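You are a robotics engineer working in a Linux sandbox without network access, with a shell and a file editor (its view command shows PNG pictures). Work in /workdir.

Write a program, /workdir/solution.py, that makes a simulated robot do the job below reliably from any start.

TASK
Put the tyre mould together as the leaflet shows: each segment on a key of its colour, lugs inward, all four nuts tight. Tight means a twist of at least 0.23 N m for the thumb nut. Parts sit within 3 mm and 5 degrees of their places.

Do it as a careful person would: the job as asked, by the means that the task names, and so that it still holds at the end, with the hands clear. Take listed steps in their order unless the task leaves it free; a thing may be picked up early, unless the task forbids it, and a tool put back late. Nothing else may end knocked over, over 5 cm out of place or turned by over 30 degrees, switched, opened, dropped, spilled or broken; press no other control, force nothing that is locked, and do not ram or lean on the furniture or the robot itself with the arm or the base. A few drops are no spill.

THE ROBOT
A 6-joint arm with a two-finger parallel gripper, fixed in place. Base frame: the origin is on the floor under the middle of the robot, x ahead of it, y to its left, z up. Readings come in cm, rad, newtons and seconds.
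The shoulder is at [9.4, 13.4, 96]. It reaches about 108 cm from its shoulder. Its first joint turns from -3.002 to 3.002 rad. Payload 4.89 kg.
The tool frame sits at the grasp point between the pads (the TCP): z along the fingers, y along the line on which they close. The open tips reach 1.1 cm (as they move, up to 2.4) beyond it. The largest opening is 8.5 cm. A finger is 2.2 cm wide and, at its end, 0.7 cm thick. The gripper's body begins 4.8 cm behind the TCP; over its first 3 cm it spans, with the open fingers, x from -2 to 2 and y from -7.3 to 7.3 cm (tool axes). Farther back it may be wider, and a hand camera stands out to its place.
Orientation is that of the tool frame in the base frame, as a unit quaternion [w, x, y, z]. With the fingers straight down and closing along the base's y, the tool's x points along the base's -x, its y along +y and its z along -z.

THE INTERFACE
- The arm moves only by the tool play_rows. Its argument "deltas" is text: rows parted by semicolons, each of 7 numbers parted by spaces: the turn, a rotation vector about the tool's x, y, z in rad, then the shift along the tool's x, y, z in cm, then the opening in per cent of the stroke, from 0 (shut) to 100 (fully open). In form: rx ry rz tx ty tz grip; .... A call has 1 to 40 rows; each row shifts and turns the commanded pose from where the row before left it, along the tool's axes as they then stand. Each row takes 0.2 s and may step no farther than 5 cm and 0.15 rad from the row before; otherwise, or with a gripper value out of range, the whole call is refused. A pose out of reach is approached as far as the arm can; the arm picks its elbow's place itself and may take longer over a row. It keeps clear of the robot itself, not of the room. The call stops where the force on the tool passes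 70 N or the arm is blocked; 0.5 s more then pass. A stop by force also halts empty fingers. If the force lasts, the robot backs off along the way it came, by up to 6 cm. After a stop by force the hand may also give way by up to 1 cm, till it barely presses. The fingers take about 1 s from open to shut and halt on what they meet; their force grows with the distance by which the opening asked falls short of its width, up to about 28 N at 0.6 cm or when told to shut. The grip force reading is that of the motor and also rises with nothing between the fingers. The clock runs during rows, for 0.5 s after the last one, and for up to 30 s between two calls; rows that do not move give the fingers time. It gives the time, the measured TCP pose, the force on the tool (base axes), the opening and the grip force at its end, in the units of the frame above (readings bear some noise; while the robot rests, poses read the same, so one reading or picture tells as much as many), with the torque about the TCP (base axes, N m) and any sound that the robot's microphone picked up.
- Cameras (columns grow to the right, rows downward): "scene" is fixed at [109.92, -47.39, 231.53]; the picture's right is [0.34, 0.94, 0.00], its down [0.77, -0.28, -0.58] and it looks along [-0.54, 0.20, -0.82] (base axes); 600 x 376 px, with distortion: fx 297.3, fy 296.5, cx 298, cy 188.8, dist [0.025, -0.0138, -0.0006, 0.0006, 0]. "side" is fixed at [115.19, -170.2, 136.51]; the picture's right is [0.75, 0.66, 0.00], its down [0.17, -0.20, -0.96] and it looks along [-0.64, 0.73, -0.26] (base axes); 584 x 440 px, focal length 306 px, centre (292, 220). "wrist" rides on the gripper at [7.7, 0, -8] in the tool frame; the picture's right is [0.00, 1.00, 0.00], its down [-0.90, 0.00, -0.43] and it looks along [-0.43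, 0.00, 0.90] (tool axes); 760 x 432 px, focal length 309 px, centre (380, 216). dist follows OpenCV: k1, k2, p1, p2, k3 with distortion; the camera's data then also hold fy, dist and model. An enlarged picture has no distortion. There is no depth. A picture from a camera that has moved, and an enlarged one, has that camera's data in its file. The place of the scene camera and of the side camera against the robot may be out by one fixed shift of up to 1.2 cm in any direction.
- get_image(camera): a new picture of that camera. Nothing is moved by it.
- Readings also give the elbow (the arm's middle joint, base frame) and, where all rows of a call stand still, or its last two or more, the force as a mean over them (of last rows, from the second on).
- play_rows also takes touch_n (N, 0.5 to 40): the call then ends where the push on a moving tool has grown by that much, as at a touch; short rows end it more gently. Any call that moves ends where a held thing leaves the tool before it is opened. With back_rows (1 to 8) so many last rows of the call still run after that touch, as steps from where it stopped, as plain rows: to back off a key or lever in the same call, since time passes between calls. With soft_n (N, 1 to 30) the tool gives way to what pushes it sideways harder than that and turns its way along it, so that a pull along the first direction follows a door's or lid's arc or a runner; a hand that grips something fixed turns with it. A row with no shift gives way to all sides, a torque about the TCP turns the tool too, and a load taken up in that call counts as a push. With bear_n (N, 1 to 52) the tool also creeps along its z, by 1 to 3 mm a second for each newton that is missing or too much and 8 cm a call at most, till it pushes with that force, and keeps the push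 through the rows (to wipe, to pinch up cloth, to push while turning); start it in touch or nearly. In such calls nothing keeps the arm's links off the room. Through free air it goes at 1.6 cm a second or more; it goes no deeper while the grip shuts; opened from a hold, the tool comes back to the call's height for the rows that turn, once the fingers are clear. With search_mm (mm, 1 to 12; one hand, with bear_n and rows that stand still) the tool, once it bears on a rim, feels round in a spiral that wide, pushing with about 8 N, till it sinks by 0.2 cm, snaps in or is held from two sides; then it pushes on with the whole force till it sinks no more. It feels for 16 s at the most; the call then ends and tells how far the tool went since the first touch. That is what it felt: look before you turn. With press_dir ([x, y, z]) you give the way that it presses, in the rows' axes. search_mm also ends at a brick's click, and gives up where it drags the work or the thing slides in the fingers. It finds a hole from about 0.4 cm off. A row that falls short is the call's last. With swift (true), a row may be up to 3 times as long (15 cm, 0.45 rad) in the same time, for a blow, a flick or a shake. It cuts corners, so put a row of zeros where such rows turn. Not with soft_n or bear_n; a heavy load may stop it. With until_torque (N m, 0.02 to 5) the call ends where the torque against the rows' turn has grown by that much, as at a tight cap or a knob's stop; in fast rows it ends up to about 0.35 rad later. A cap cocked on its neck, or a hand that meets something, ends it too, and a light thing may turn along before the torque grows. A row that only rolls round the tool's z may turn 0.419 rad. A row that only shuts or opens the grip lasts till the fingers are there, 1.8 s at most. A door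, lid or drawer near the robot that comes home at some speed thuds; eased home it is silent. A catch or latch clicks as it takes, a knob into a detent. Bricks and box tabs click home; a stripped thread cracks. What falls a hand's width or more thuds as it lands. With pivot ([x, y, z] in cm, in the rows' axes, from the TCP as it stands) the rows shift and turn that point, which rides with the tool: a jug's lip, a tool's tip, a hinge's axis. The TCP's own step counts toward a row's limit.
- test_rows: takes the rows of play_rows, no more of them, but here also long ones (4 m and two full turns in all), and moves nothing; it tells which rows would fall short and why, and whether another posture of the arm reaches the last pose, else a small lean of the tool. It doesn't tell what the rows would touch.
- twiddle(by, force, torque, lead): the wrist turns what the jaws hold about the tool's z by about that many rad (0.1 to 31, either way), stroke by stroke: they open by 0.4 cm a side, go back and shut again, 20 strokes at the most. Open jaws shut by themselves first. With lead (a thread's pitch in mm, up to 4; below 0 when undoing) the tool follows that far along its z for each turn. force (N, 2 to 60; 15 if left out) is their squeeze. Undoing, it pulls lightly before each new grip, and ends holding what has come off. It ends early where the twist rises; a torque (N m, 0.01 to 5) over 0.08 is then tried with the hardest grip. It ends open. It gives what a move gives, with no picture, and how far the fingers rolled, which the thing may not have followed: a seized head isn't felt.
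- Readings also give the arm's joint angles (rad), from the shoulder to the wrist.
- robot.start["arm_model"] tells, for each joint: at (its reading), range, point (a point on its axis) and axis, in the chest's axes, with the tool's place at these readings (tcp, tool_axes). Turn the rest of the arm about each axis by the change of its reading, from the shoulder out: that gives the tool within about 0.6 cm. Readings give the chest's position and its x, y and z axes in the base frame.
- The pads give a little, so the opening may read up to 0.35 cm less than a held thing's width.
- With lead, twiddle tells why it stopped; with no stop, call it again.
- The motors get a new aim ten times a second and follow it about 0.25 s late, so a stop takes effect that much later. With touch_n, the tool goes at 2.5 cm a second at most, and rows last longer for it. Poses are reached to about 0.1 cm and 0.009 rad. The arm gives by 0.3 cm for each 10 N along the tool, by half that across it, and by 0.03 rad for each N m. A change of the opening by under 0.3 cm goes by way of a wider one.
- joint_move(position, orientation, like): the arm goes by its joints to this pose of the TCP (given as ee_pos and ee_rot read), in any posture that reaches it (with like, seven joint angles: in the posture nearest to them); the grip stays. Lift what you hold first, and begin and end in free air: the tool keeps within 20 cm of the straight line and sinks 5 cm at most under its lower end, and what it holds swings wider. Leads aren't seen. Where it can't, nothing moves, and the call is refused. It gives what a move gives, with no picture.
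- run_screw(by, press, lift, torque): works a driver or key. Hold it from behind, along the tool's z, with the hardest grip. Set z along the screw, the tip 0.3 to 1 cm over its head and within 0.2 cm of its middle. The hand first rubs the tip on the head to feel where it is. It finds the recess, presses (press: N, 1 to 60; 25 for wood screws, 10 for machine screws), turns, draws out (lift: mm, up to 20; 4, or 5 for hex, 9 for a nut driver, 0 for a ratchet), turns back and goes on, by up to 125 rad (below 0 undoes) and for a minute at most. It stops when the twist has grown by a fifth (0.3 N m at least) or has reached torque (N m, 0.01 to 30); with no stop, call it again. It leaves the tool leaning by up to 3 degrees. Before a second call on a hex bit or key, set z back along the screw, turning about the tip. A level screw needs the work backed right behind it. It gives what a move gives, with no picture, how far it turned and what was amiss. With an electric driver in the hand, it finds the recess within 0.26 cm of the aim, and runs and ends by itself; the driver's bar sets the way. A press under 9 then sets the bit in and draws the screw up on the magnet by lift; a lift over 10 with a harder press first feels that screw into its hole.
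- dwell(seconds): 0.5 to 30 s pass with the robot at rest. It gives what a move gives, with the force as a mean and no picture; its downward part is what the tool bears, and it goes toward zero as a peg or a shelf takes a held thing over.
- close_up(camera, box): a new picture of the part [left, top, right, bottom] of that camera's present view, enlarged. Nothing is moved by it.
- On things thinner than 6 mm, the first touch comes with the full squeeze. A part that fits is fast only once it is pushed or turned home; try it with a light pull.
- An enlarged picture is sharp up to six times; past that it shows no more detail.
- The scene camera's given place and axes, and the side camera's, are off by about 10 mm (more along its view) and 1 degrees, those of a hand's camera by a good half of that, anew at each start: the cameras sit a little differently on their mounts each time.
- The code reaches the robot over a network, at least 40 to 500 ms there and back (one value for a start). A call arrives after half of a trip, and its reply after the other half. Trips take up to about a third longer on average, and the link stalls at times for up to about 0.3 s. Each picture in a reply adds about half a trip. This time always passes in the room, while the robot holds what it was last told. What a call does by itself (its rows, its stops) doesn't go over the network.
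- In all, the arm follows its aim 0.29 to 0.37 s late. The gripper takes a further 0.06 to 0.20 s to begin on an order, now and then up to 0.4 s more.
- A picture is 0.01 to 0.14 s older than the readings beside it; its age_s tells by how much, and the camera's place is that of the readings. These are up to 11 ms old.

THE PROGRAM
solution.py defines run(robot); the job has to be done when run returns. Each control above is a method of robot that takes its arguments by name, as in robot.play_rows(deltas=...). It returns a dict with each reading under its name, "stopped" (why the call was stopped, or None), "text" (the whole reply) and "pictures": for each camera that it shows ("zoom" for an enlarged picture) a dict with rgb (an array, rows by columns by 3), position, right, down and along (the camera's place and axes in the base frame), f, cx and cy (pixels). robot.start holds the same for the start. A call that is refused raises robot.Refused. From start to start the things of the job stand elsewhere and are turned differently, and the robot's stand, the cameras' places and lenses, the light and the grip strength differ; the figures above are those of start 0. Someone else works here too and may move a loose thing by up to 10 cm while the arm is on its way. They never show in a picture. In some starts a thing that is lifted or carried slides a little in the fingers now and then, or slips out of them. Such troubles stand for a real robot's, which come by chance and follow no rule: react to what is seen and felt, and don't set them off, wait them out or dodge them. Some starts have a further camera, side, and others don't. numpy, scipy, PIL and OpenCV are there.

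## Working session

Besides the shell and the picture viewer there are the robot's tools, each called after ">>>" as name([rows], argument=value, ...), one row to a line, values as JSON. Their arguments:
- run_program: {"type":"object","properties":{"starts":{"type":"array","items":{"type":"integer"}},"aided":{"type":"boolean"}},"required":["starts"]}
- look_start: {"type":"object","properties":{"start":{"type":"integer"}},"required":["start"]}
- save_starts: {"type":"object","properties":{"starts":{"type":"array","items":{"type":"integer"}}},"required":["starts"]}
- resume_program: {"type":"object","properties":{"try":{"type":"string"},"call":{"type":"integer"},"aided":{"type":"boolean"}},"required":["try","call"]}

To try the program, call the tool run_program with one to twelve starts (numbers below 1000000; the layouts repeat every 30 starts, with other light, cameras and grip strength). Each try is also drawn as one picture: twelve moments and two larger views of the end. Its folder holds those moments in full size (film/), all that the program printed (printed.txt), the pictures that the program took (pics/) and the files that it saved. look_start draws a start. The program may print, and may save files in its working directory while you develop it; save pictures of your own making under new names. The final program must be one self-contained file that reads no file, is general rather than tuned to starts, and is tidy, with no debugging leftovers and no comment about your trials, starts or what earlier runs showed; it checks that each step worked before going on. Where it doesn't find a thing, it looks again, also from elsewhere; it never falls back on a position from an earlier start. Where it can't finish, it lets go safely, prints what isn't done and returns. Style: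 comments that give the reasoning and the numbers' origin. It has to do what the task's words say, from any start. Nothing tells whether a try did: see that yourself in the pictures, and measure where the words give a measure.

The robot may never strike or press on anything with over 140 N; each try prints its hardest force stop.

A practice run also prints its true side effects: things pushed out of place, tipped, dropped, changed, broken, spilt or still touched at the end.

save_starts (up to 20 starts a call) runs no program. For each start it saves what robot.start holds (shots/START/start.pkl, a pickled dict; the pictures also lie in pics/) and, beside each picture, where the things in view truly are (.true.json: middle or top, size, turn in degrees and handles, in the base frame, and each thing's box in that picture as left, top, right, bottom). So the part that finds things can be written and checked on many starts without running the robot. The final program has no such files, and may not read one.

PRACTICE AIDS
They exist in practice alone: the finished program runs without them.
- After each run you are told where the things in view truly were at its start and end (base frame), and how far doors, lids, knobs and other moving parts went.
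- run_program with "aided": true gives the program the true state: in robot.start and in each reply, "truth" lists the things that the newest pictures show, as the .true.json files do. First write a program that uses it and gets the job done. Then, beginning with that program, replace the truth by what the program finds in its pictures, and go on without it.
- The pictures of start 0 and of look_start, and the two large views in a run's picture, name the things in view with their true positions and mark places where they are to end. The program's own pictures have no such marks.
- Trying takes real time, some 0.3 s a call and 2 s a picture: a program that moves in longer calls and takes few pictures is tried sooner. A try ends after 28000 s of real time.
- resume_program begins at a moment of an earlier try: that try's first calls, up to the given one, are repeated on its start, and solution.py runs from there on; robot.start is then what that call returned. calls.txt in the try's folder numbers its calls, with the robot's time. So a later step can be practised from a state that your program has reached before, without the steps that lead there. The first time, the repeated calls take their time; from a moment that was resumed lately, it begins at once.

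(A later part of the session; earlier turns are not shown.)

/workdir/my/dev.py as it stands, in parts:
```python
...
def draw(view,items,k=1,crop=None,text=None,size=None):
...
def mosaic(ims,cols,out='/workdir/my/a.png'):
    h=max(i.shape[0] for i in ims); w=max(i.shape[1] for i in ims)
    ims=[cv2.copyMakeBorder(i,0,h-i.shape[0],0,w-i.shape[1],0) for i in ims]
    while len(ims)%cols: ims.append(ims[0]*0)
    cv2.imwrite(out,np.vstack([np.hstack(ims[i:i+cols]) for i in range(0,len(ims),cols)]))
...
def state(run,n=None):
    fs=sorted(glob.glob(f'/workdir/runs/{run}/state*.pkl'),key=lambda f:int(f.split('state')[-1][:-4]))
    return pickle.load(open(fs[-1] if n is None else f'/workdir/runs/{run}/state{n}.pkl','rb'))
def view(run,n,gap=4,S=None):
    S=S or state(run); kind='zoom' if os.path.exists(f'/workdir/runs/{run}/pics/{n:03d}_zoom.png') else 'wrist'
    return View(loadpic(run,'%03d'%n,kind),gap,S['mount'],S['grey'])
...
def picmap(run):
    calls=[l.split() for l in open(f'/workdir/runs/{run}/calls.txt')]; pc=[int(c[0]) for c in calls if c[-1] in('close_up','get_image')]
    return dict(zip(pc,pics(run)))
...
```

>>> run_program(starts=[0,21,11,17,18,16,22,2,28,9,13,26])

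```text
start 0: the program did not end by itself; ended at 55 s after 56 calls; force stops 0; side effects: none; picture: runs/020_start0/film.png
truly, at the start (base frame, cm): keyed bed middle [60.1, 38.9, 78.4], turned -45.0 degrees; lower sidewall plate middle [88.4, 18.7, 75.9], turned -45.0 degrees; bead core middle [49.9, 63.1, 75.9], turned 132.0 degrees; closing ring middle [88.4, 18.7, 76.0], turned -45.0 degrees; upper sidewall plate middle [41.0, 74.9, 76.6], turned 42.0 degrees; coarse tread segment middle [18.2, 70.1, 76.2], turned 3.0 degrees; fine tread segment middle [68.8, 12.5, 77.0], turned 74.0 degrees; coarse tread segment middle [41.2, 51.0, 77.0], turned -27.0 degrees; fine tread segment middle [82.6, 4.9, 77.0], turned -45.0 degrees; coarse tread segment middle [21.6, 50.7, 76.7], turned -174.0 degrees; fine tread segment middle [81.6, -6.0, 76.7], turned 139.0 degrees; coarse tread segment middle [29.8, 43.4, 76.8], turned -136.0 degrees; fine tread segment middle [96.2, 6.3, 76.2], turned -123.0 degrees; distance bush middle [58.5, 59.0, 77.0], turned -98.0 degrees; distance bush middle [58.1, 67.2, 76.2], turned 114.0 degrees; distance bush middle [28.5, 64.7, 77.0], turned -7.0 degrees
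truly, at the end (base frame, cm): keyed bed middle [60.1, 38.9, 78.4], turned -45.0 degrees; lower sidewall plate middle [88.4, 18.7, 75.9], turned -45.0 degrees; bead core middle [49.9, 63.1, 75.9], turned 132.0 degrees; closing ring middle [88.4, 18.7, 76.0], turned -45.0 degrees; upper sidewall plate middle [41.0, 74.9, 76.6], turned 42.0 degrees; coarse tread segment middle [18.2, 70.1, 76.2], turned 3.0 degrees; fine tread segment middle [68.8, 12.5, 77.0], turned 74.0 degrees; coarse tread segment middle [41.2, 51.0, 77.0], turned -27.0 degrees; fine tread segment middle [82.6, 4.9, 77.0], turned -45.0 degrees; coarse tread segment middle [21.6, 50.7, 76.7], turned -174.0 degrees; fine tread segment middle [81.6, -6.0, 76.7], turned 139.0 degrees; coarse tread segment middle [29.8, 43.4, 76.8], turned -136.0 degrees; fine tread segment middle [96.2, 6.3, 76.2], turned -123.0 degrees; distance bush middle [58.5, 59.0, 77.0], turned -98.0 degrees; distance bush middle [58.1, 67.2, 76.2], turned 114.0 degrees; distance bush middle [28.5, 64.7, 77.0], turned -7.0 degrees

start 21: the program ran to its end; ended at 1035 s after 635 calls; force stops 0; side effects: none; picture: runs/020_start21/film.png
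truly, at the start (base frame, cm): keyed bed middle [53.0, 38.9, 78.4], turned -45.0 degrees; lower sidewall plate middle [81.3, 18.7, 75.9], turned -45.0 degrees; bead core middle [36.2, 33.4, 75.1], turned -45.0 degrees; closing ring middle [81.3, 18.7, 76.0], turned -45.0 degrees; upper sidewall plate middle [32.7, 68.1, 76.7], turned -45.0 degrees; coarse tread segment middle [8.7, 54.7, 75.5], turned 139.0 degrees; fine tread segment middle [70.7, 27.8, 77.0], turned 40.0 degrees; coarse tread segment middle [25.2, 55.3, 77.0], turned -45.0 degrees; fine tread segment middle [62.1, 17.5, 77.1], turned -43.0 degrees; coarse tread segment middle [7.1, 68.4, 76.2], turned 98.0 degrees; fine tread segment middle [63.5, 2.1, 76.8], turned -133.0 degrees; coarse tread segment middle [17.8, 61.7, 77.0], turned -121.0 degrees; fine tread segment middle [79.1, -0.7, 76.8], turned -48.0 degrees; distance bush middle [44.4, 61.1, 77.0], turned -12.0 degrees; distance bush middle [24.5, 49.7, 77.0], turned 28.0 degrees; distance bush middle [40.8, 26.8, 76.2], turned 116.0 degrees
truly, at the end (base frame, cm): keyed bed middle [53.0, 38.9, 78.4], turned -45.0 degrees; lower sidewall plate middle [53.1, 38.9, 76.9], turned -45.0 degrees; bead core middle [53.0, 38.9, 79.1], turned -75.0 degrees; closing ring middle [53.1, 39.0, 77.0], turned -27.0 degrees; upper sidewall plate middle [53.1, 38.9, 81.5], turned -45.0 degrees; coarse tread segment middle [58.1, 44.0, 78.0], turned -45.0 degrees; fine tread segment middle [53.0, 46.1, 78.0], turned 0.0 degrees; coarse tread segment middle [47.9, 44.0, 78.0], turned 45.0 degrees; fine tread segment middle [60.2, 38.9, 78.0], turned -90.0 degrees; coarse tread segment middle [48.0, 33.8, 78.0], turned 135.0 degrees; fine tread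 segment middle [53.0, 31.7, 78.0], turned 180.0 degrees; coarse tread segment middle [58.1, 33.8, 78.0], turned -135.0 degrees; fine tread segment middle [45.9, 38.9, 78.0], turned 90.0 degrees; distance bush middle [53.0, 50.3, 78.0], turned 8.0 degrees; distance bush middle [53.0, 27.5, 78.0], turned 52.0 degrees; distance bush middle [64.4, 38.9, 78.0], turned 148.0 degrees
Trouble: the coarse segment is not where it was
The mould is together, and all four nuts are tight.
real 1766 cpu 189 robot 1035

start 11: the program ran to its end; ended at 1067 s after 719 calls; force stops 0; side effects: none; picture: runs/020_start11/film.png
truly, at the start (base frame, cm): keyed bed middle [49.5, 42.4, 78.4], turned -45.0 degrees; lower sidewall plate middle [77.8, 22.2, 75.9], turned -45.0 degrees; bead core middle [36.1, 29.4, 75.1], turned 171.0 degrees; closing ring middle [77.8, 22.2, 76.0], turned -45.0 degrees; upper sidewall plate middle [29.2, 72.1, 76.7], turned -44.0 degrees; coarse tread segment middle [10.8, 69.6, 76.8], turned 116.0 degrees; fine tread segment middle [65.2, 15.2, 77.0], turned -45.0 degrees; coarse tread segment middle [44.0, 63.0, 77.0], turned 93.0 degrees; fine tread segment middle [71.9, 8.4, 77.0], turned -45.0 degrees; coarse tread segment middle [24.3, 48.4, 77.0], turned -153.0 degrees; fine tread segment middle [57.3, 15.1, 77.0], turned 117.0 degrees; coarse tread segment middle [22.3, 56.8, 77.0], turned -114.0 degrees; fine tread segment middle [76.8, -2.1, 76.2], turned 132.0 degrees; distance bush middle [61.3, 51.2, 76.2], turned 59.0 degrees; distance bush middle [56.8, 56.7, 76.2], turned -163.0 degrees; distance bush middle [35.8, 62.4, 77.0], turned -127.0 degrees
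truly, at the end (base frame, cm): keyed bed middle [49.5, 42.4, 78.4], turned -45.0 degrees; lower sidewall plate middle [49.5, 42.4, 76.9], turned -44.0 degrees; bead core middle [49.5, 42.5, 79.1], turned 169.0 degrees; closing ring middle [49.5, 42.4, 77.0], turned -30.0 degrees; upper sidewall plate middle [49.4, 42.5, 81.5], turned -135.0 degrees; coarse tread segment middle [54.5, 47.5, 78.0], turned -45.0 degrees; fine tread segment middle [56.6, 42.5, 78.0], turned -90.0 degrees; coarse tread segment middle [44.4, 47.5, 78.0], turned 45.0 degrees; fine tread segment middle [49.5, 49.6, 78.0], turned 0.0 degrees; coarse tread segment middle [44.4, 37.3, 78.0], turned 135.0 degrees; fine tread segment middle [49.5, 35.3, 78.0], turned -180.0 degrees; coarse tread segment middle [54.5, 37.3, 78.0], turned -135.0 degrees; fine tread segment middle [42.3, 42.4, 78.0], turned 90.0 degrees; distance bush middle [60.9, 42.4, 78.0], turned 38.0 degrees; distance bush middle [49.5, 53.8, 78.0], turned -129.0 degrees; distance bush middle [38.1, 42.4, 78.0], turned -173.0 degrees
Trouble: the coarse segment is not where it was
solution.py:1418: RuntimeWarning: invalid value encountered in arccos
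  log("  pick: cost %.1f opening %.1f" % (plan.cost, plan.opening), thing.position, "lean %.0f" % np.degrees(np.arccos(-(plan.part @ grasp.tool)[2, 2])), "t", self.arm.reading["t"])  #dbg
Trouble: the thumb nut slipped out
The mould is together, and all four nuts are tight.
real 1834 cpu 232 robot 1067

start 17: the program ran to its end; ended at 1125 s after 642 calls; force stops 0; side effects: none; picture: runs/020_start17/film.png
truly, at the start (base frame, cm): keyed bed middle [38.9, 46.0, 78.4], turned -45.0 degrees; lower sidewall plate middle [67.2, 25.7, 75.9], turned -45.0 degrees; bead core middle [0.6, 67.0, 75.9], turned -174.0 degrees; closing ring middle [67.2, 25.7, 76.0], turned -45.0 degrees; upper sidewall plate middle [17.2, 81.1, 76.6], turned 139.0 degrees; coarse tread segment middle [5.5, 57.7, 77.0], turned 117.0 degrees; fine tread segment middle [52.6, 18.4, 77.0], turned -49.0 degrees; coarse tread segment middle [11.0, 62.3, 77.0], turned -45.0 degrees; fine tread segment middle [65.9, 2.7, 76.2], turned -163.0 degrees; coarse tread segment middle [23.5, 66.0, 77.0], turned -50.0 degrees; fine tread segment middle [46.1, 11.7, 76.6], turned -14.0 degrees; coarse tread segment middle [33.4, 70.2, 77.1], turned 163.0 degrees; fine tread segment middle [58.3, 9.4, 77.0], turned 170.0 degrees; distance bush middle [15.3, 58.1, 77.0], turned -96.0 degrees; distance bush middle [25.2, 49.6, 76.1], turned 16.0 degrees; distance bush middle [22.5, 59.7, 77.0], turned 120.0 degrees
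truly, at the end (base frame, cm): keyed bed middle [38.9, 46.0, 78.4], turned -45.0 degrees; lower sidewall plate middle [38.9, 46.0, 76.9], turned -46.0 degrees; bead core middle [38.9, 46.0, 79.1], turned 153.0 degrees; closing ring middle [38.9, 45.9, 77.0], turned -14.0 degrees; upper sidewall plate middle [38.9, 46.0, 81.5], turned 45.0 degrees; coarse tread segment middle [33.8, 40.9, 78.0], turned 135.0 degrees; fine tread segment middle [46.1, 46.0, 78.0], turned -90.0 degrees; coarse tread segment middle [44.0, 51.1, 78.0], turned -45.0 degrees; fine tread segment middle [38.9, 38.8, 78.0], turned 180.0 degrees; coarse tread segment middle [33.8, 51.0, 78.0], turned 45.0 degrees; fine tread segment middle [38.9, 53.1, 78.0], turned 0.0 degrees; coarse tread segment middle [44.0, 40.9, 78.0], turned -135.0 degrees; fine tread segment middle [31.7, 46.0, 78.0], turned 90.0 degrees; distance bush middle [38.9, 34.5, 78.0], turned -82.0 degrees; distance bush middle [50.3, 46.0, 78.0], turned -52.0 degrees; distance bush middle [27.5, 46.0, 78.0], turned 71.0 degrees
Trouble: the fine segment is not where it was
solution.py:1418: RuntimeWarning: invalid value encountered in arccos
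  log("  pick: cost %.1f opening %.1f" % (plan.cost, plan.opening), thing.position, "lean %.0f" % np.degrees(np.arccos(-(plan.part @ grasp.tool)[2, 2])), "t", self.arm.reading["t"])  #dbg
The mould is together, and all four nuts are tight.
real 1796 cpu 195 robot 1125

start 18: the program ran to its end; ended at 1086 s after 576 calls; force stops 0; side effects: none; picture: runs/020_start18/film.png
truly, at the start (base frame, cm): keyed bed middle [48.5, 35.8, 78.4], turned -43.0 degrees; lower sidewall plate middle [77.8, 15.1, 75.9], turned -45.0 degrees; bead core middle [22.2, 37.3, 75.7], turned -155.0 degrees; closing ring middle [77.8, 15.1, 76.0], turned -45.0 degrees; upper sidewall plate middle [28.4, 63.7, 76.7], turned 49.0 degrees; fine tread segment middle [66.3, 0.8, 77.0], turned -52.0 degrees; coarse tread segment middle [3.5, 68.2, 76.2], turned -40.0 degrees; fine tread segment middle [50.9, 7.1, 76.2], turned -35.0 degrees; coarse tread segment middle [10.5, 54.1, 77.0], turned -45.0 degrees; fine tread segment middle [68.9, 27.8, 77.0], turned -82.0 degrees; coarse tread segment middle [17.1, 45.6, 77.0], turned 78.0 degrees; fine tread segment middle [74.5, -9.8, 76.2], turned 69.0 degrees; distance bush middle [43.0, 69.6, 76.2], turned -29.0 degrees; distance bush middle [33.7, 26.1, 76.2], turned 150.0 degrees; distance bush middle [19.1, 54.4, 77.0], turned -107.0 degrees; distance bush middle [39.1, 49.1, 77.1], turned -158.0 degrees
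truly, at the end (base frame, cm): keyed bed middle [47.6, 36.5, 78.4], turned -40.0 degrees; lower sidewall plate middle [47.6, 36.5, 76.9], turned -38.0 degrees; bead core middle [47.6, 36.5, 79.1], turned -164.0 degrees; closing ring middle [58.3, 29.6, 78.8], turned 2.0 degrees; upper sidewall plate middle [28.3, 63.7, 76.7], turned 49.0 degrees; coarse tread segment middle [43.0, 31.0, 78.0], turned 140.0 degrees; fine tread segment middle [48.2, 29.4, 78.0], turned -175.0 degrees; coarse tread segment middle [52.2, 42.0, 78.0], turned -40.0 degrees; fine tread segment middle [47.0, 43.6, 78.0], turned 5.0 degrees; coarse tread segment middle [53.2, 31.8, 78.0], turned -131.0 degrees; fine tread segment middle [54.8, 37.1, 78.0], turned -85.0 degrees; coarse tread segment middle [5.1, 62.7, 76.2], turned 83.0 degrees; fine tread segment middle [40.4, 35.8, 78.0], turned 95.0 degrees; distance bush middle [43.0, 69.6, 76.2], turned -29.0 degrees; distance bush middle [33.7, 26.1, 76.2], turned 150.0 degrees; distance bush middle [39.1, 49.2, 77.1], turned -158.0 degrees
Trouble: the fingers met something
Trouble: the closing ring has slid in the fingers
Trouble: the closing ring slipped out
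Trouble: stopped in row 6: the force on the tool changed by as much as was asked; the commanded pose now lies on the row's line, as far along as the tool got
Traceback (most recent call last):
  File "solution.py", line 1802, in run
    exec(SCRIPT, dict(globals(), job=job, robot=robot)) if SCRIPT else (job.work(), job.finish())
    ~~~~^^^^^^^^^^^^^^^^^^^^^^^^^^^^^^^^^^^^^^^^^^^^^^^
  File "<string>", line 4, in <module>
  File "solution.py", line 1723, in work
    self.recover(getattr(trouble, "where", None))
    ~~~~~~~~~~~~^^^^^^^^^^^^^^^^^^^^^^^^^^^^^^^^^
  File "solution.py", line 1707, in recover
    self.eyes.search(where if spot is None else spot, self.open_step() and self.open_step().solid)
    ~~~~~~~~~~~~~~~~^^^^^^^^^^^^^^^^^^^^^^^^^^^^^^^^^^^^^^^^^^^^^^^^^^^^^^^^^^^^^^^^^^^^^^^^^^^^^^
  File "solution.py", line 1211, in search
    self.scour((patches > 0) / np.bincount(patches.ravel())[patches])
    ~~~~~~~~~~^^^^^^^^^^^^^^^^^^^^^^^^^^^^^^^^^^^^^^^^^^^^^^^^^^^^^^^
  File "solution.py", line 1186, in scour
    self.examine(self.cells.reshape(-1, 3)[best])
    ~~~~~~~~~~~~^^^^^^^^^^^^^^^^^^^^^^^^^^^^^^^^^
  File "solution.py", line 1172, in examine
    views, region = self.look_round(spot * (1, 1, 0) + (self.bench + 2) * Z), self.allowed & self.within(spot, 12)
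                    ~~~~~~~~~~~~~~~^^^^^^^^^^^^^^^^^^^^^^^^^^^^^^^^^^^^^^^^^
  File "solution.py", line 1113, in look_round
    return [self.look(point, 13) for yaw, pitch in sides if self.go_and_face(point, outward + yaw, pitch, 30)]
                                                            ~~~~~~~~~~~~~~~~^^^^^^^^^^^^^^^^^^^^^^^^^^^^^^^^^
  File "solution.py", line 1025, in go_and_face
    if self.arm.can_follow(goals):
       ~~~~~~~~~~~~~~~~~~~^^^^^^^
  File "solution.py", line 183, in can_follow
    return "fall short" not in self.robot.test_rows(deltas=self.rows(poses[::-every][::-1]))["text"]
                               ~~~~~~~~~~~~~~~~~~~~^^^^^^^^^^^^^^^^^^^^^^^^^^^^^^^^^^^^^^^^^
  File "solution.py", line 1768, in call
    if time.time() > self.limit: raise TimeoutError("dev limit")
                                 ^^^^^^^^^^^^^^^^^^^^^^^^^^^^^^^
TimeoutError: dev limit

real 2001 cpu 434 robot 1085

start 16: the program ran to its end; ended at 1340 s after 717 calls; force stops 0; side effects: none; picture: runs/020_start16/film.png
truly, at the start (base frame, cm): keyed bed middle [49.5, 49.5, 78.4], turned -45.0 degrees; lower sidewall plate middle [77.8, 29.3, 75.9], turned -45.0 degrees; bead core middle [26.8, 46.4, 75.6], turned 81.0 degrees; closing ring middle [77.8, 29.3, 76.0], turned -45.0 degrees; upper sidewall plate middle [25.5, 87.0, 76.4], turned 82.0 degrees; coarse tread segment middle [8.0, 77.3, 76.2], turned 26.0 degrees; fine tread segment middle [49.0, 22.9, 76.7], turned -87.0 degrees; coarse tread segment middle [23.2, 58.1, 77.0], turned 37.0 degrees; fine tread segment middle [71.9, 15.5, 77.0], turned -45.0 degrees; coarse tread segment middle [3.1, 69.4, 76.6], turned -29.0 degrees; fine tread segment middle [58.8, 16.4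, 77.0], turned 112.0 degrees; coarse tread segment middle [35.7, 36.9, 76.2], turned -101.0 degrees; fine tread segment middle [44.8, 31.5, 76.2], turned -108.0 degrees; distance bush middle [48.1, 77.2, 76.2], turned 159.0 degrees; distance bush middle [36.1, 67.5, 77.0], turned -22.0 degrees; distance bush middle [31.9, 41.7, 76.2], turned 124.0 degrees
truly, at the end (base frame, cm): keyed bed middle [49.5, 49.5, 78.4], turned -45.0 degrees; lower sidewall plate middle [49.5, 49.5, 76.9], turned -33.0 degrees; bead core middle [49.5, 49.5, 79.1], turned 30.0 degrees; closing ring middle [49.5, 49.4, 77.0], turned -32.0 degrees; upper sidewall plate middle [49.5, 49.5, 81.5], turned 135.0 degrees; coarse tread segment middle [44.4, 44.4, 78.0], turned 135.0 degrees; fine tread segment middle [49.5, 42.3, 78.0], turned -180.0 degrees; coarse tread segment middle [44.4, 54.5, 78.0], turned 45.0 degrees; fine tread segment middle [42.3, 49.5, 78.0], turned 90.0 degrees; coarse tread segment middle [54.6, 54.6, 78.0], turned -45.0 degrees; fine tread segment middle [49.5, 56.6, 78.0], turned 0.0 degrees; coarse tread segment middle [54.6, 44.4, 78.0], turned -135.0 degrees; fine tread segment middle [56.7, 49.5, 78.0], turned -90.0 degrees; distance bush middle [49.5, 38.1, 78.0], turned 52.0 degrees; thumb nut middle [75.3, 48.9, 75.4], turned 136.0 degrees; thumb nut middle [49.5, 38.1, 82.6], turned 30.0 degrees
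Trouble: the fine segment is not in its place
Trouble: the bush slipped out
Traceback (most recent call last):
  File "solution.py", line 1802, in run
    exec(SCRIPT, dict(globals(), job=job, robot=robot)) if SCRIPT else (job.work(), job.finish())
    ~~~~^^^^^^^^^^^^^^^^^^^^^^^^^^^^^^^^^^^^^^^^^^^^^^^
  File "<string>", line 4, in <module>
  File "solution.py", line 1728, in work
    self.advance(self.open_step())
    ~~~~~~~~~~~~^^^^^^^^^^^^^^^^^^
  File "solution.py", line 1671, in advance
    if not any(map(self.set_aside, things + neighbours)):
           ~~~^^^^^^^^^^^^^^^^^^^^^^^^^^^^^^^^^^^^^^^^^^
  File "solution.py", line 1496, in set_aside
    self.pick_up(plan)
    ~~~~~~~~~~~~^^^^^^
  File "solution.py", line 1425, in pick_up
    self.inspect(thing)
    ~~~~~~~~~~~~^^^^^^^
  File "solution.py", line 1406, in inspect
    view = self.eyes.look(thing.position, 1.25 * thing.solid.radius + 1)
  File "solution.py", line 1011, in look
    picture = self.robot.close_up(camera="wrist", box=box)["pictures"]["zoom"]
              ~~~~~~~~~~~~~~~~~~~^^^^^^^^^^^^^^^^^^^^^^^^^
  File "solution.py", line 1768, in call
    if time.time() > self.limit: raise TimeoutError("dev limit")
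                                 ^^^^^^^^^^^^^^^^^^^^^^^^^^^^^^^
TimeoutError: dev limit

real 2001 cpu 285 robot 1340

start 22: the program ran to its end; ended at 1164 s after 632 calls; force stops 0; side effects: none; picture: runs/020_start22/film.png
truly, at the start (base frame, cm): keyed bed middle [37.9, 38.9, 78.4], turned -44.0 degrees; lower sidewall plate middle [67.2, 18.7, 75.9], turned -45.0 degrees; bead core middle [23.7, 30.1, 75.1], turned -161.0 degrees; closing ring middle [67.2, 18.7, 76.0], turned -45.0 degrees; upper sidewall plate middle [18.6, 68.1, 76.7], turned -45.0 degrees; coarse tread segment middle [0.7, 73.6, 76.2], turned -136.0 degrees; fine tread segment middle [52.3, 9.7, 77.0], turned -168.0 degrees; coarse tread segment middle [10.0, 56.9, 77.0], turned -17.0 degrees; fine tread segment middle [60.7, -4.5, 76.8], turned 124.0 degrees; coarse tread segment middle [-5.9, 60.5, 76.7], turned -29.0 degrees; fine tread segment middle [48.0, 15.7, 77.0], turned -112.0 degrees; coarse tread segment middle [18.5, 34.4, 76.2], turned 38.0 degrees; fine tread segment middle [32.3, 20.2, 76.2], turned -26.0 degrees; distance bush middle [55.8, 48.6, 76.2], turned -87.0 degrees; distance bush middle [46.1, 54.5, 76.2], turned -24.0 degrees; distance bush middle [12.8, 48.4, 77.0], turned -14.0 degrees
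truly, at the end (base frame, cm): keyed bed middle [37.9, 38.9, 78.4], turned -44.0 degrees; lower sidewall plate middle [37.9, 38.9, 76.9], turned -35.0 degrees; bead core middle [37.9, 38.9, 79.1], turned -157.0 degrees; closing ring middle [37.8, 38.9, 77.0], turned -27.0 degrees; upper sidewall plate middle [37.9, 38.9, 81.5], turned -134.0 degrees; coarse tread segment middle [43.0, 33.9, 78.0], turned -134.0 degrees; fine tread segment middle [38.0, 31.7, 78.0], turned -179.0 degrees; coarse tread segment middle [42.9, 44.1, 78.0], turned -44.0 degrees; fine tread segment middle [37.7, 46.0, 78.0], turned 1.0 degrees; coarse tread segment middle [32.8, 33.7, 78.0], turned 136.0 degrees; fine tread segment middle [45.0, 39.0, 78.0], turned -89.0 degrees; coarse tread segment middle [32.7, 43.9, 78.0], turned 46.0 degrees; fine tread segment middle [30.7, 38.8, 78.0], turned 91.0 degrees; thumb nut middle [26.4, 38.8, 82.6], turned -134.0 degrees; top plate board middle [17.7, 59.4, 75.0], turned -45.0 degrees; leaflet middle [61.4, 62.6, 87.3], turned -45.0 degrees
Trouble: the thumb nut slipped out
The mould is together, and all four nuts are tight.
real 1869 cpu 187 robot 1164

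start 2: the program ran to its end; ended at 965 s after 635 calls; force stops 0; side effects: none; picture: runs/020_start2/film.png
truly, at the start (base frame, cm): keyed bed middle [53.0, 53.0, 78.4], turned -45.0 degrees; lower sidewall plate middle [81.1, 31.8, 75.9], turned -46.0 degrees; bead core middle [32.9, 65.7, 75.9], turned -51.0 degrees; closing ring middle [81.1, 31.8, 76.0], turned -46.0 degrees; upper sidewall plate middle [36.1, 90.3, 76.6], turned -77.0 degrees; coarse tread segment middle [11.3, 88.4, 76.2], turned -163.0 degrees; fine tread segment middle [79.4, 12.5, 76.7], turned -31.0 degrees; coarse tread segment middle [27.0, 71.4, 77.0], turned -46.0 degrees; fine tread segment middle [57.4, 28.4, 77.0], turned 125.0 degrees; coarse tread segment middle [14.2, 72.0, 77.0], turned -157.0 degrees; fine tread segment middle [68.3, 21.8, 77.0], turned 148.0 degrees; coarse tread segment middle [20.1, 66.0, 77.0], turned -94.0 degrees; fine tread segment middle [69.8, 46.8, 77.0], turned 134.0 degrees; distance bush middle [21.6, 82.8, 77.0], turned -147.0 degrees; distance bush middle [39.9, 60.2, 77.0], turned -164.0 degrees; distance bush middle [62.1, 69.3, 76.2], turned -79.0 degrees
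truly, at the end (base frame, cm): keyed bed middle [53.0, 53.0, 78.4], turned -45.0 degrees; lower sidewall plate middle [53.0, 53.1, 76.9], turned -37.0 degrees; bead core middle [53.0, 53.0, 79.1], turned -87.0 degrees; closing ring middle [53.1, 53.0, 77.0], turned -29.0 degrees; upper sidewall plate middle [53.1, 53.0, 81.5], turned -45.0 degrees; coarse tread segment middle [58.1, 58.1, 78.0], turned -45.0 degrees; fine tread segment middle [45.8, 53.1, 78.0], turned 90.0 degrees; coarse tread segment middle [47.9, 58.2, 78.0], turned 45.0 degrees; fine tread segment middle [53.1, 60.2, 78.0], turned 0.0 degrees; coarse tread segment middle [48.0, 48.0, 78.0], turned 135.0 degrees; fine tread segment middle [60.2, 53.0, 78.0], turned -90.0 degrees; coarse tread segment middle [58.1, 48.0, 78.0], turned -135.0 degrees; fine tread segment middle [53.0, 45.9, 78.0], turned 179.0 degrees; distance bush middle [64.4, 53.1, 78.0], turned 164.0 degrees; distance bush middle [53.0, 64.4, 78.0], turned -37.0 degrees; thumb nut middle [64.4, 53.0, 82.6], turned -164.0 degrees
Trouble: the fine segment is not in its place
Trouble: the fine segment has slid in the fingers
The mould is together, and all four nuts are tight.
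real 1706 cpu 178 robot 965

start 28: the simulator could not run this start; take another

start 9: the program ran to its end; ended at 1062 s after 659 calls; force stops 0; side effects: none; picture: runs/020_start9/film.png
truly, at the start (base frame, cm): keyed bed middle [50.0, 28.4, 78.4], turned -45.0 degrees; lower sidewall plate middle [77.8, 8.1, 75.9], turned -45.0 degrees; bead core middle [25.8, 26.7, 75.7], turned 176.0 degrees; closing ring middle [77.8, 8.1, 76.0], turned -45.0 degrees; upper sidewall plate middle [29.2, 57.5, 76.7], turned -45.0 degrees; coarse tread segment middle [14.9, 51.4, 77.0], turned -45.0 degrees; fine tread segment middle [65.4, -14.4, 76.7], turned -91.0 degrees; coarse tread segment middle [21.6, 44.7, 77.0], turned -45.0 degrees; fine tread segment middle [64.2, 0.7, 77.0], turned 119.0 degrees; coarse tread segment middle [17.2, 37.6, 77.0], turned 131.0 degrees; fine tread segment middle [51.6, 2.9, 77.0], turned 140.0 degrees; coarse tread segment middle [2.1, 60.8, 76.2], turned 135.0 degrees; fine tread segment middle [79.4, -12.3, 76.2], turned -140.0 degrees; distance bush middle [43.1, 61.8, 76.2], turned -143.0 degrees; distance bush middle [49.9, 55.7, 74.8], turned 129.0 degrees; thumb nut middle [46.2, 11.1, 75.0], turned -5.0 degrees
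truly, at the end (base frame, cm): keyed bed middle [50.0, 28.4, 78.4], turned -45.0 degrees; lower sidewall plate middle [50.0, 28.4, 76.9], turned -34.0 degrees; bead core middle [50.1, 28.4, 79.1], turned 179.0 degrees; closing ring middle [50.0, 28.5, 77.0], turned -19.0 degrees; upper sidewall plate middle [50.1, 28.5, 81.5], turned -45.0 degrees; coarse tread segment middle [55.2, 33.5, 78.0], turned -45.0 degrees; fine tread segment middle [50.1, 35.6, 78.0], turned 0.0 degrees; coarse tread segment middle [45.0, 33.5, 78.0], turned 45.0 degrees; fine tread segment middle [57.2, 28.4, 78.0], turned -90.0 degrees; coarse tread segment middle [44.9, 23.3, 78.0], turned 135.0 degrees; fine tread segment middle [50.0, 21.3, 78.0], turned -180.0 degrees; coarse tread segment middle [55.1, 23.3, 78.0], turned -135.0 degrees; fine tread segment middle [42.9, 28.4, 78.0], turned 90.0 degrees; distance bush middle [61.4, 28.4, 78.0], turned 173.0 degrees; distance bush middle [50.0, 17.0, 78.0], turned 66.0 degrees; distance bush middle [50.0, 39.8, 78.0], turned -53.0 degrees
Trouble: the fine segment is not in its place
Trouble: the fingers did not close on the fine segment
The mould is together, and all four nuts are tight.
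real 1797 cpu 182 robot 1062

start 13: the program ran to its end; ended at 1365 s after 669 calls; force stops 0; side effects: none; picture: runs/020_start13/film.png
truly, at the start (base frame, cm): keyed bed middle [60.1, 38.9, 78.4], turned -45.0 degrees; lower sidewall plate middle [88.4, 18.7, 75.9], turned -45.0 degrees; bead core middle [34.1, 38.8, 75.6], turned 9.0 degrees; closing ring middle [88.4, 18.7, 76.0], turned -45.0 degrees; upper sidewall plate middle [37.9, 76.5, 76.4], turned -121.0 degrees; coarse tread segment middle [22.5, 66.7, 76.9], turned -50.0 degrees; fine tread segment middle [67.1, 7.0, 76.9], turned -156.0 degrees; coarse tread segment middle [45.6, 60.2, 77.0], turned 21.0 degrees; fine tread segment middle [75.1, 5.3, 77.0], turned -131.0 degrees; coarse tread segment middle [29.9, 54.0, 77.0], turned -36.0 degrees; fine tread segment middle [54.9, 19.5, 76.2], turned -1.0 degrees; coarse tread segment middle [47.4, 50.7, 77.1], turned -152.0 degrees; fine tread segment middle [79.2, -3.9, 77.0], turned -134.0 degrees; distance bush middle [66.4, 58.0, 76.2], turned -157.0 degrees; distance bush middle [44.0, 33.5, 76.2], turned -161.0 degrees; distance bush middle [60.4, 66.4, 74.8], turned 134.0 degrees
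truly, at the end (base frame, cm): keyed bed middle [60.1, 38.9, 78.4], turned -45.0 degrees; lower sidewall plate middle [60.1, 38.9, 76.9], turned -30.0 degrees; bead core middle [60.1, 38.9, 79.1], turned -4.0 degrees; closing ring middle [60.1, 38.9, 77.0], turned -20.0 degrees; upper sidewall plate middle [37.9, 76.5, 76.4], turned -121.0 degrees; coarse tread segment middle [65.2, 44.0, 78.0], turned -45.0 degrees; fine tread segment middle [67.3, 38.9, 78.0], turned -90.0 degrees; coarse tread segment middle [55.0, 44.0, 78.0], turned 45.0 degrees; fine tread segment middle [60.1, 31.7, 78.0], turned -180.0 degrees; coarse tread segment middle [55.0, 33.8, 78.0], turned 135.0 degrees; fine tread segment middle [60.1, 46.1, 78.0], turned 0.0 degrees; coarse tread segment middle [65.2, 33.8, 78.0], turned -135.0 degrees; fine tread segment middle [52.9, 38.9, 78.0], turned 90.0 degrees; distance bush middle [60.1, 50.3, 78.0], turned -111.0 degrees; distance bush middle [60.4, 66.4, 74.8], turned 134.0 degrees; distance bush middle [60.1, 27.5, 78.0], turned 53.0 degrees
Trouble: stopped in row 7: the force on the tool changed by as much as was asked; the commanded pose now lies on the row's line, as far along as the tool got
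Trouble: no bush was found
Traceback (most recent call last):
  File "solution.py", line 1802, in run
    exec(SCRIPT, dict(globals(), job=job, robot=robot)) if SCRIPT else (job.work(), job.finish())
    ~~~~^^^^^^^^^^^^^^^^^^^^^^^^^^^^^^^^^^^^^^^^^^^^^^^
  File "<string>", line 4, in <module>
  File "solution.py", line 1728, in work
    self.advance(self.open_step())
    ~~~~~~~~~~~~^^^^^^^^^^^^^^^^^^
  File "solution.py", line 1671, in advance
    if not any(map(self.set_aside, things + neighbours)):
           ~~~^^^^^^^^^^^^^^^^^^^^^^^^^^^^^^^^^^^^^^^^^^
  File "solution.py", line 1496, in set_aside
    self.pick_up(plan)
    ~~~~~~~~~~~~^^^^^^
  File "solution.py", line 1425, in pick_up
    self.inspect(thing)
    ~~~~~~~~~~~~^^^^^^^
  File "solution.py", line 1406, in inspect
    view = self.eyes.look(thing.position, 1.25 * thing.solid.radius + 1)
  File "solution.py", line 1011, in look
    picture = self.robot.close_up(camera="wrist", box=box)["pictures"]["zoom"]
              ~~~~~~~~~~~~~~~~~~~^^^^^^^^^^^^^^^^^^^^^^^^^
  File "solution.py", line 1768, in call
    if time.time() > self.limit: raise TimeoutError("dev limit")
                                 ^^^^^^^^^^^^^^^^^^^^^^^^^^^^^^^
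TimeoutError: dev limit

real 2000 cpu 250 robot 1364

start 26: the simulator could not run this start; take another
```

```bash
cd /workdir; cat runs/020_start0/printed.txt | head; tail -3 runs/020_start0/log.txt; python3 my/sum.py 020_start18 020_start16 020_start13 | grep -v "resync" | cut -c1-190
```

```text
#56   look at [75.75 46.55] 3
#56   found thumb nut [74.84 48.2  75.12] tilt 1 score 0.66 
#56   found thumb nut [78.46 40.85 75.16] tilt 3 score 0.65 
== 020_start13
coarse #255 hold: moved [-0.37 -0.28 -0.25] turned [ -1.18 -15. -0.83] score 0.34 gap 2.36
coarse #256 TROUBLE stopped in row 7: the force on the tool changed by as much as was asked; the commanded pose now lies on the row's line, as far along as the tool got [65.76 4
coarse #259 feel: short 6.13 [-0.07 -0.07 -6.13] F [ 0.1 -0.8 -2.1] touch
closin #514 hold: moved [-0.14 -0.06 0.58] turned [-2.81 0. 0.57] score 0.60 gap 1.26Traceback (most recent call last):
  File "/workdir/my/sum.py", line 19, in <module>
    if 'found' in l: flag='thorough' in l or num('score')<.42
                                             ~~~^^^^^^^^^
  File "/workdir/my/sum.py", line 10, in <lambda>
    num=lambda k:float(re.search(k+r' (-?[\d.]+)',l)[1]); flag=False
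                       ~~~~~~~~~~~~~~~~~~~~~~~~~~~~~^^^
TypeError: 'NoneType' object is not subscriptable
```

```bash
cd /workdir; sed -i "s/if 'found' in l:/if '  found' in l:/" my/sum.py; python3 my/sum.py 020_start18 020_start16 020_start13 | grep -v "resync" | cut -c1-190
```

```text
== 020_start13
coarse #255 hold: moved [-0.37 -0.28 -0.25] turned [ -1.18 -15. -0.83] score 0.34 gap 2.36
coarse #256 TROUBLE stopped in row 7: the force on the tool changed by as much as was asked; the commanded pose now lies on the row's line, as far along as the tool got [65.76 4
coarse #259 feel: short 6.13 [-0.07 -0.07 -6.13] F [ 0.1 -0.8 -2.1] touch
closin #514 hold: moved [-0.14 -0.06 0.58] turned [-2.81 0. 0.57] score 0.60 gap 1.26
bush #597 TROUBLE no bush was found [60.07 27.4 87.69]
bush #667 aside: bush [0. 0. 1.] cost 60.4
bush #667 aside: bush [1. 0. 0.] cost 5.5
looks 24 unfollowable 0
== 020_start16
lower  #183 feel: short 2.58 [-0.1 -0.09 -2.58] F [ 2.4 2.9 -3.4] touch
fine s #315 sighting: fine segment off [-0.17 0.11 -0.05] turned [2.75 2.69 0.21] score 0.70 judged 0.42
fine s #341 sighting: fine segment off [-0.22 0. 0.18] turned [ 0.47 9.69 -0. ] score 0.59 judged 0.47
fine s #341 TROUBLE the fine segment is not in its place [51.34 42.36 87.18]
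fine s #351 sighting: coarse segment off [ 0.2 -0.03 -0.01] turned [-0.03 -0.03 0.05] score 0.71 judged 0.72
fine s #351 sighting: fine segment off [ 0.18 -0.01 0.01] turned [ 0.37 -0.29 0.05] score 0.61 judged 0.64
fine s #393 found thumb nut [75.32 48.91 75.38] tilt 90 score 0.39 
closin #497 hold: moved [0.08 0. 0.48] turned [-1.56 -0.91 -0.69] score 0.71 gap 1.25
bush #590 TROUBLE the bush slipped out [32.55 52.75 89.26]
thumb  #681 feel: short 1.42 [ 0.14 -0.09 -1.42] F [ 0.1 -1.7 0.6] touch
thumb  #691 pick: cost 4.5 opening 4.3 [71.55 5.61 75.31] lean 45 t 1285.3
thumb  #707 hold: moved [-0.27 -0.01 0.17] turned [-0.28 -5.45 0.19] score 0.58 gap 2.68
thumb  #715 aside: thumb nut [0. 0. 1.] cost inf
thumb  #715 aside: thumb nut [1. 0. 0.] cost 3.6
looks 18 unfollowable 0
== 020_start18
fine s #272 feel: short 2.12 [ 0.1 -0.02 -2.12] F [-0.1 0.6 1.9] touch
fine s #272 TROUBLE the fingers met something [68.5 29.42 81.49]
fine s #282 gone fine segment [69.33 28.07 76.9 ]
closin #416 hold: moved [-0.01 0.02 0. ] turned [-1.71 1.31 0.06] score 0.07 gap 1.78
closin #416 TROUBLE the closing ring has slid in the fingers [43.81 44.01 87.09]
closin #418 TROUBLE the closing ring slipped out [51.11 33.17 86.68]
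closin #428 sighting: coarse segment off [ 1.11 0.57 -0.08] turned [0. 0.52 2.98] score 0.71 judged 0.73
closin #428 sighting: coarse segment off [-0.09 0.1 -0.09] turned [-2.03 -3.94 -7.58] score 0.29 judged 0.13
closin #428 sighting: coarse segment off [-0.64 0.26 -0.1 ] turned [-0.23 -9.01 2.47] score 0.44 judged 0.48
closin #428 sighting: coarse segment off [ 0.14 -0.78 -0.04] turned [-0.59 0.45 2.89] score 0.70 judged 0.73
closin #428 sighting: fine segment off [-0.72 -0.34 -0.1 ] turned [-1.25 -6.49 -3.39] score 0.16 judged 0.08
closin #428 sighting: fine segment off [ 0.66 0. -0.17] turned [ 1.35 -0.17 -7.05] score 0.38 judged 0.17
closin #428 sighting: fine segment off [-0.69 -0.49 -0.07] turned [-0.02 -0.77 3.17] score 0.35 judged 0.23
closin #428 sighting: fine segment off [ 0.88 -0.28 -0.06] turned [0.53 0.58 3.19] score 0.71 judged 0.73
closin #428 sighting: closing ring off [ 0.04 -0.9 1. ] turned [-3.59 -1.82 0. ] score 0.26 judged 0.07
closin #437 gone thumb nut [58.42 26.59 75.44]
closin #437 found closing ring [58.36 29.61 78.94] tilt 22 score 0.50 thoroughthorough
closin #461 gone thumb nut [53.23 14.58 75.92]
closin #506 found coarse segment [52.45 42.3 78.11] tilt 2 score 0.50 thorough
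closin #506 found fine segment [46.99 43.95 78.11] tilt 2 score 0.49 thorough
coarse #520 TROUBLE stopped in row 6: the force on the tool changed by as much as was asked; the commanded pose now lies on the row's line, as far along as the tool got [43.03 4
coarse #523 feel: short 4.28 [-0.11 -0.01 -4.28] F [-0.3 0.4 -1.5] touch
looks 22 unfollowable 0
bead c hold 3: 0.65-0.69 | bead c inspect 3: 0.59-0.62 | bead c sight 3: 0.56-0.57 | bush hold 7: 0.64-0.74 | bush inspect 8: 0.51-0.62 | bush sight 7: 0.52-0.57 | closin hold 3: 0.07-0.71 |
```

```bash
cd /workdir; grep -A22 "^#40[0-9] closing" runs/020_start18/log.txt | head -14 | cut -c1-200; grep -B1 -A3 "sighting" runs/020_start18/log.txt | grep sighting | head -10 | cut -c1-150; sed -n '395,420p' runs/020_start18/calls.txt | tr '\n' ';'; cat > my/t23.py <<'E'
exec(open('/workdir/my/dev.py').read())
run=sys.argv[1]; m=picmap(run); cs=[c for c in sorted(m) if int(sys.argv[2])<=c<=int(sys.argv[3])]; S=state(run)
mosaic([draw(view(run,m[c],4,S),[],k=0.66,text=str(c)) for c in cs],3)
E
python3 my/t23.py 020_start18 385 428
```

```text
#402 closing ring
#402   pick: cost 1.2 opening 2.7 [77.84 15.15 76.17] lean 0 t 734.6
#405     inspect: moved [-0.01 -0.    0.01] tilt 0.2 score 0.75 judged 0.59
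#410     feel: short 0.10 [-0.07  0.02 -0.1 ] F [ 0.7 -0.5  1.1] 
#411     grip: gap 1.28 for 1.20 F [-1.  -0.7  0. ] in hand [ 0.07 -9.41  1.61]
#414     resync [-0.89 -1.17  0.02] [ 30.5  -26.63 -10.  ]
#416     hold: moved [-0.01  0.02  0.  ] turned [-1.71  1.31  0.06] score 0.07 gap 1.78
#416   TROUBLE the closing ring has slid in the fingers [43.81 44.01 87.09]
#418   TROUBLE the closing ring slipped out [51.11 33.17 86.68]
#428     sighting: coarse segment off [ 1.11  0.57 -0.08] turned [0.   0.52 2.98] score 0.71 judged 0.73
#428     sighting: coarse segment off [-0.09  0.1  -0.09] turned [-2.03 -3.94 -7.58] score 0.29 judged 0.13
#428     sighting: coarse segment off [-0.64  0.26 -0.1 ] turned [-0.23 -9.01  2.47] score 0.44 judged 0.48
#428     sighting: coarse segment off [ 0.14 -0.78 -0.04] turned [-0.59  0.45  2.89] score 0.70 judged 0.73
#428     sighting: fine segment off [-0.72 -0.34 -0.1 ] turned [-1.25 -6.49 -3.39] score 0.16 judged 0.08
#167     sighting: lower plate off [-0.    0.07 -0.03] turned [ 0.56 -0.1  -0.  ] score 0.63 judged 0.59
#192     sighting: coarse segment off [-0.08 -0.06  0.01] turned [ 0.36  0.17 -0.34] score 0.60 judged 0.55
#215     sighting: coarse segment off [-0.08 -0.   -0.  ] turned [-0.26  0.08  0.26] score 0.62 judged 0.59
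#240     sighting: coarse segment off [ 0.13 -0.01 -0.  ] turned [-0.29  0.18 -0.5 ] score 0.64 judged 0.58
#264     sighting: coarse segment off [-0.1  -0.   -0.01] turned [-0.08  0.29 -0.29] score 0.58 judged 0.56
#305     sighting: fine segment off [-0.06  0.01  0.  ] turned [-0.07  0.65  0.26] score 0.64 judged 0.60
#330     sighting: fine segment off [-0.04 -0.07  0.02] turned [0.16 0.26 0.24] score 0.57 judged 0.53
#354     sighting: fine segment off [-0.04  0.   -0.  ] turned [-0.09  0.25  0.46] score 0.60 judged 0.55
#379     sighting: fine segment off [-0.14  0.03 -0.01] turned [1.01 1.81 0.13] score 0.71 judged 0.46
#402     sighting: bead core off [ 0.01  0.01 -0.01] turned [-0.05 -0.05 -0.01] score 0.73 judged 0.56
395 726.1 s play_rows;396 727.3 s play_rows;397 728.4 s play_rows;398 729.6 s play_rows;399 731.8 s play_rows;400 733.2 s play_rows;401 734.6 s play_rows;402 734.9 s close_up;403 735.7 s test_rows;404 739.2 s play_rows;405 739.5 s close_up;406 742.2 s play_rows;407 743.4 s play_rows;408 744.6 s play_rows;409 745.8 s play_rows;410 747.7 s play_rows;411 749.5 s play_rows;412 751.0 s play_rows;413 751.5 s test_rows;414 758.0 s play_rows;415 759.6 s play_rows;416 759.9 s close_up;417 760.6 s test_rows;418 764.1 s play_rows;419 765.3 s play_rows;420 765.6 s test_rows;
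```

View /workdir/my/a.png

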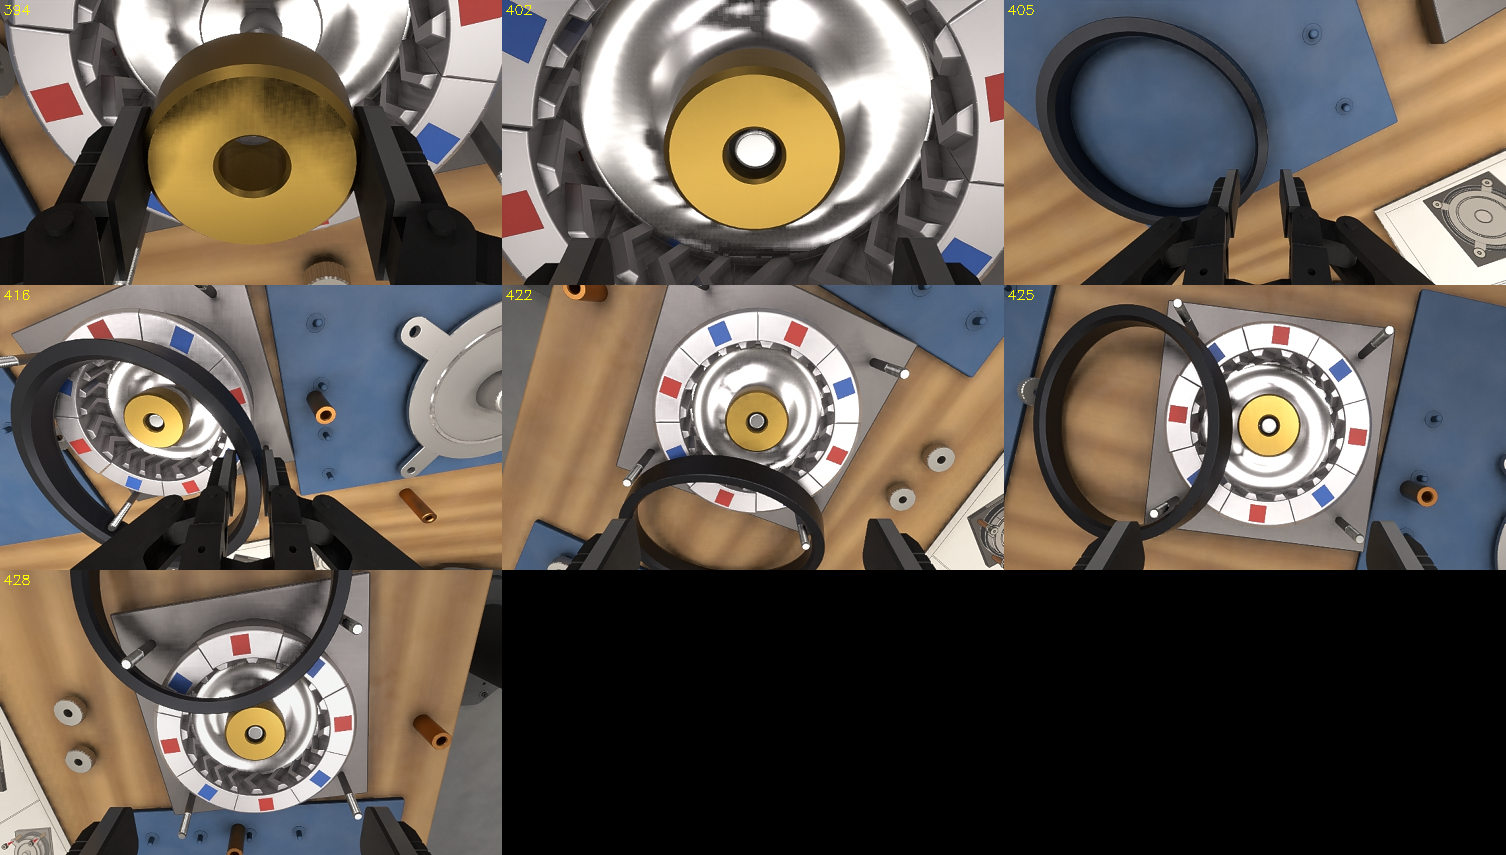

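```bash
cd /workdir; python3 my/sum.py 020_start21 020_start11 020_start17 020_start22 020_start2 020_start9 | grep -v "resync" | cut -c1-190; grep -B8 -A12 "^#255" runs/020_start13/log.txt | cut -c1-170;  python3 my/t23.py 020_start13 240 270
```

```text
== 020_start11
? #65 found thumb nut [47.17 22.68 75.42] tilt 88 score 0.40 
? #182 found bush [33.49 43.96 75.99] tilt 53 score 0.50 thorough
lower  #182 aside: bush [0. 0. 1.] cost 5.7
lower  #198 feel: short 0.53 [-0.07 -0.09 -0.53] F [-1.3 0.8 0.9] touch
coarse #295 inspect: moved [ 0.11 -0.04 0. ] tilt 9.7 score 0.05 judged 0.02
coarse #295 TROUBLE the coarse segment is not where it was [ 9.99 70.23 86.17]
fine s #377 sighting: fine segment off [-0.2 0.06 0. ] turned [0.23 3.94 0.22] score 0.70 judged 0.66
#237     feel: short 0.25 [-0.04  0.04 -0.25] F [-1.6 -3.1  2.9] 
#239     feel: short 0.06 [-0.04  0.05 -0.1 ] F [ 0.1 -0.4 -0.1] 
#242     sighting: coarse segment off [-0.05 -0.03 -0.01] turned [-0.24  0.18 -0.33] score 0.62 judged 0.54
#242 coarse segment
#242   pick: cost 1.5 opening 4.4 [30.   54.22 77.07] lean 1 t 634.5
#245     inspect: moved [ 0.04 -0.03 -0.02] tilt 0.6 score 0.71 judged 0.67
#250     feel: short 0.00 [ 0.01 -0.05 -0.  ] F [ 0.6  0.1 -1.4] 
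#251     grip: gap 2.86 for 2.90 F [ 0.9 -0.1  0.8] in hand [-0.03  0.16  2.26]
#255     hold: moved [-0.37 -0.28 -0.25] turned [ -1.18 -15.    -0.83] score 0.34 gap 2.36
#256   TROUBLE stopped in row 7: the force on the tool changed by as much as was asked; the commanded pose now lies on the row's line, as far along as the tool got [65.76
#259     feel: short 6.13 [-0.07 -0.07 -6.13] F [ 0.1 -0.8 -2.1] touch
#270     sighting: coarse segment off [ 0.03  0.04 -0.01] turned [ 0.12 -0.06 -0.26] score 0.59 judged 0.63
#270     sighting: coarse segment off [-0.04  0.02 -0.  ] turned [ 0.13  0.17 -0.35] score 0.60 judged 0.64
#279   look at [87.26 -5.77] 3
#312   look at [67.03  7.9 ] 3
#321   look at [27.12 49.03] 3
#321     (not) bush [59.99 66.84 75.36] tilt 67 score 0.27
#330   look at [60.06 38.83] 3
#330     (not) bush [67.96 30.06 76.33] tilt 90 score 0.27
#330     (not) bush [67.96 30.06 76.33] tilt 90 score 0.27
#330 coarse segmentTraceback (most recent call last):
  File "/workdir/my/sum.py", line 18, in <module>
    if 'pick:' in l: flag=num('cost')>9 or num('lean')>20
                                           ~~~^^^^^^^^
  File "/workdir/my/sum.py", line 10, in <lambda>
    num=lambda k:float(re.search(k+r' (-?[\d.]+)',l)[1]); flag=False
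                       ~~~~~~~~~~~~~~~~~~~~~~~~~~~~~^^^
TypeError: 'NoneType' object is not subscriptable
```

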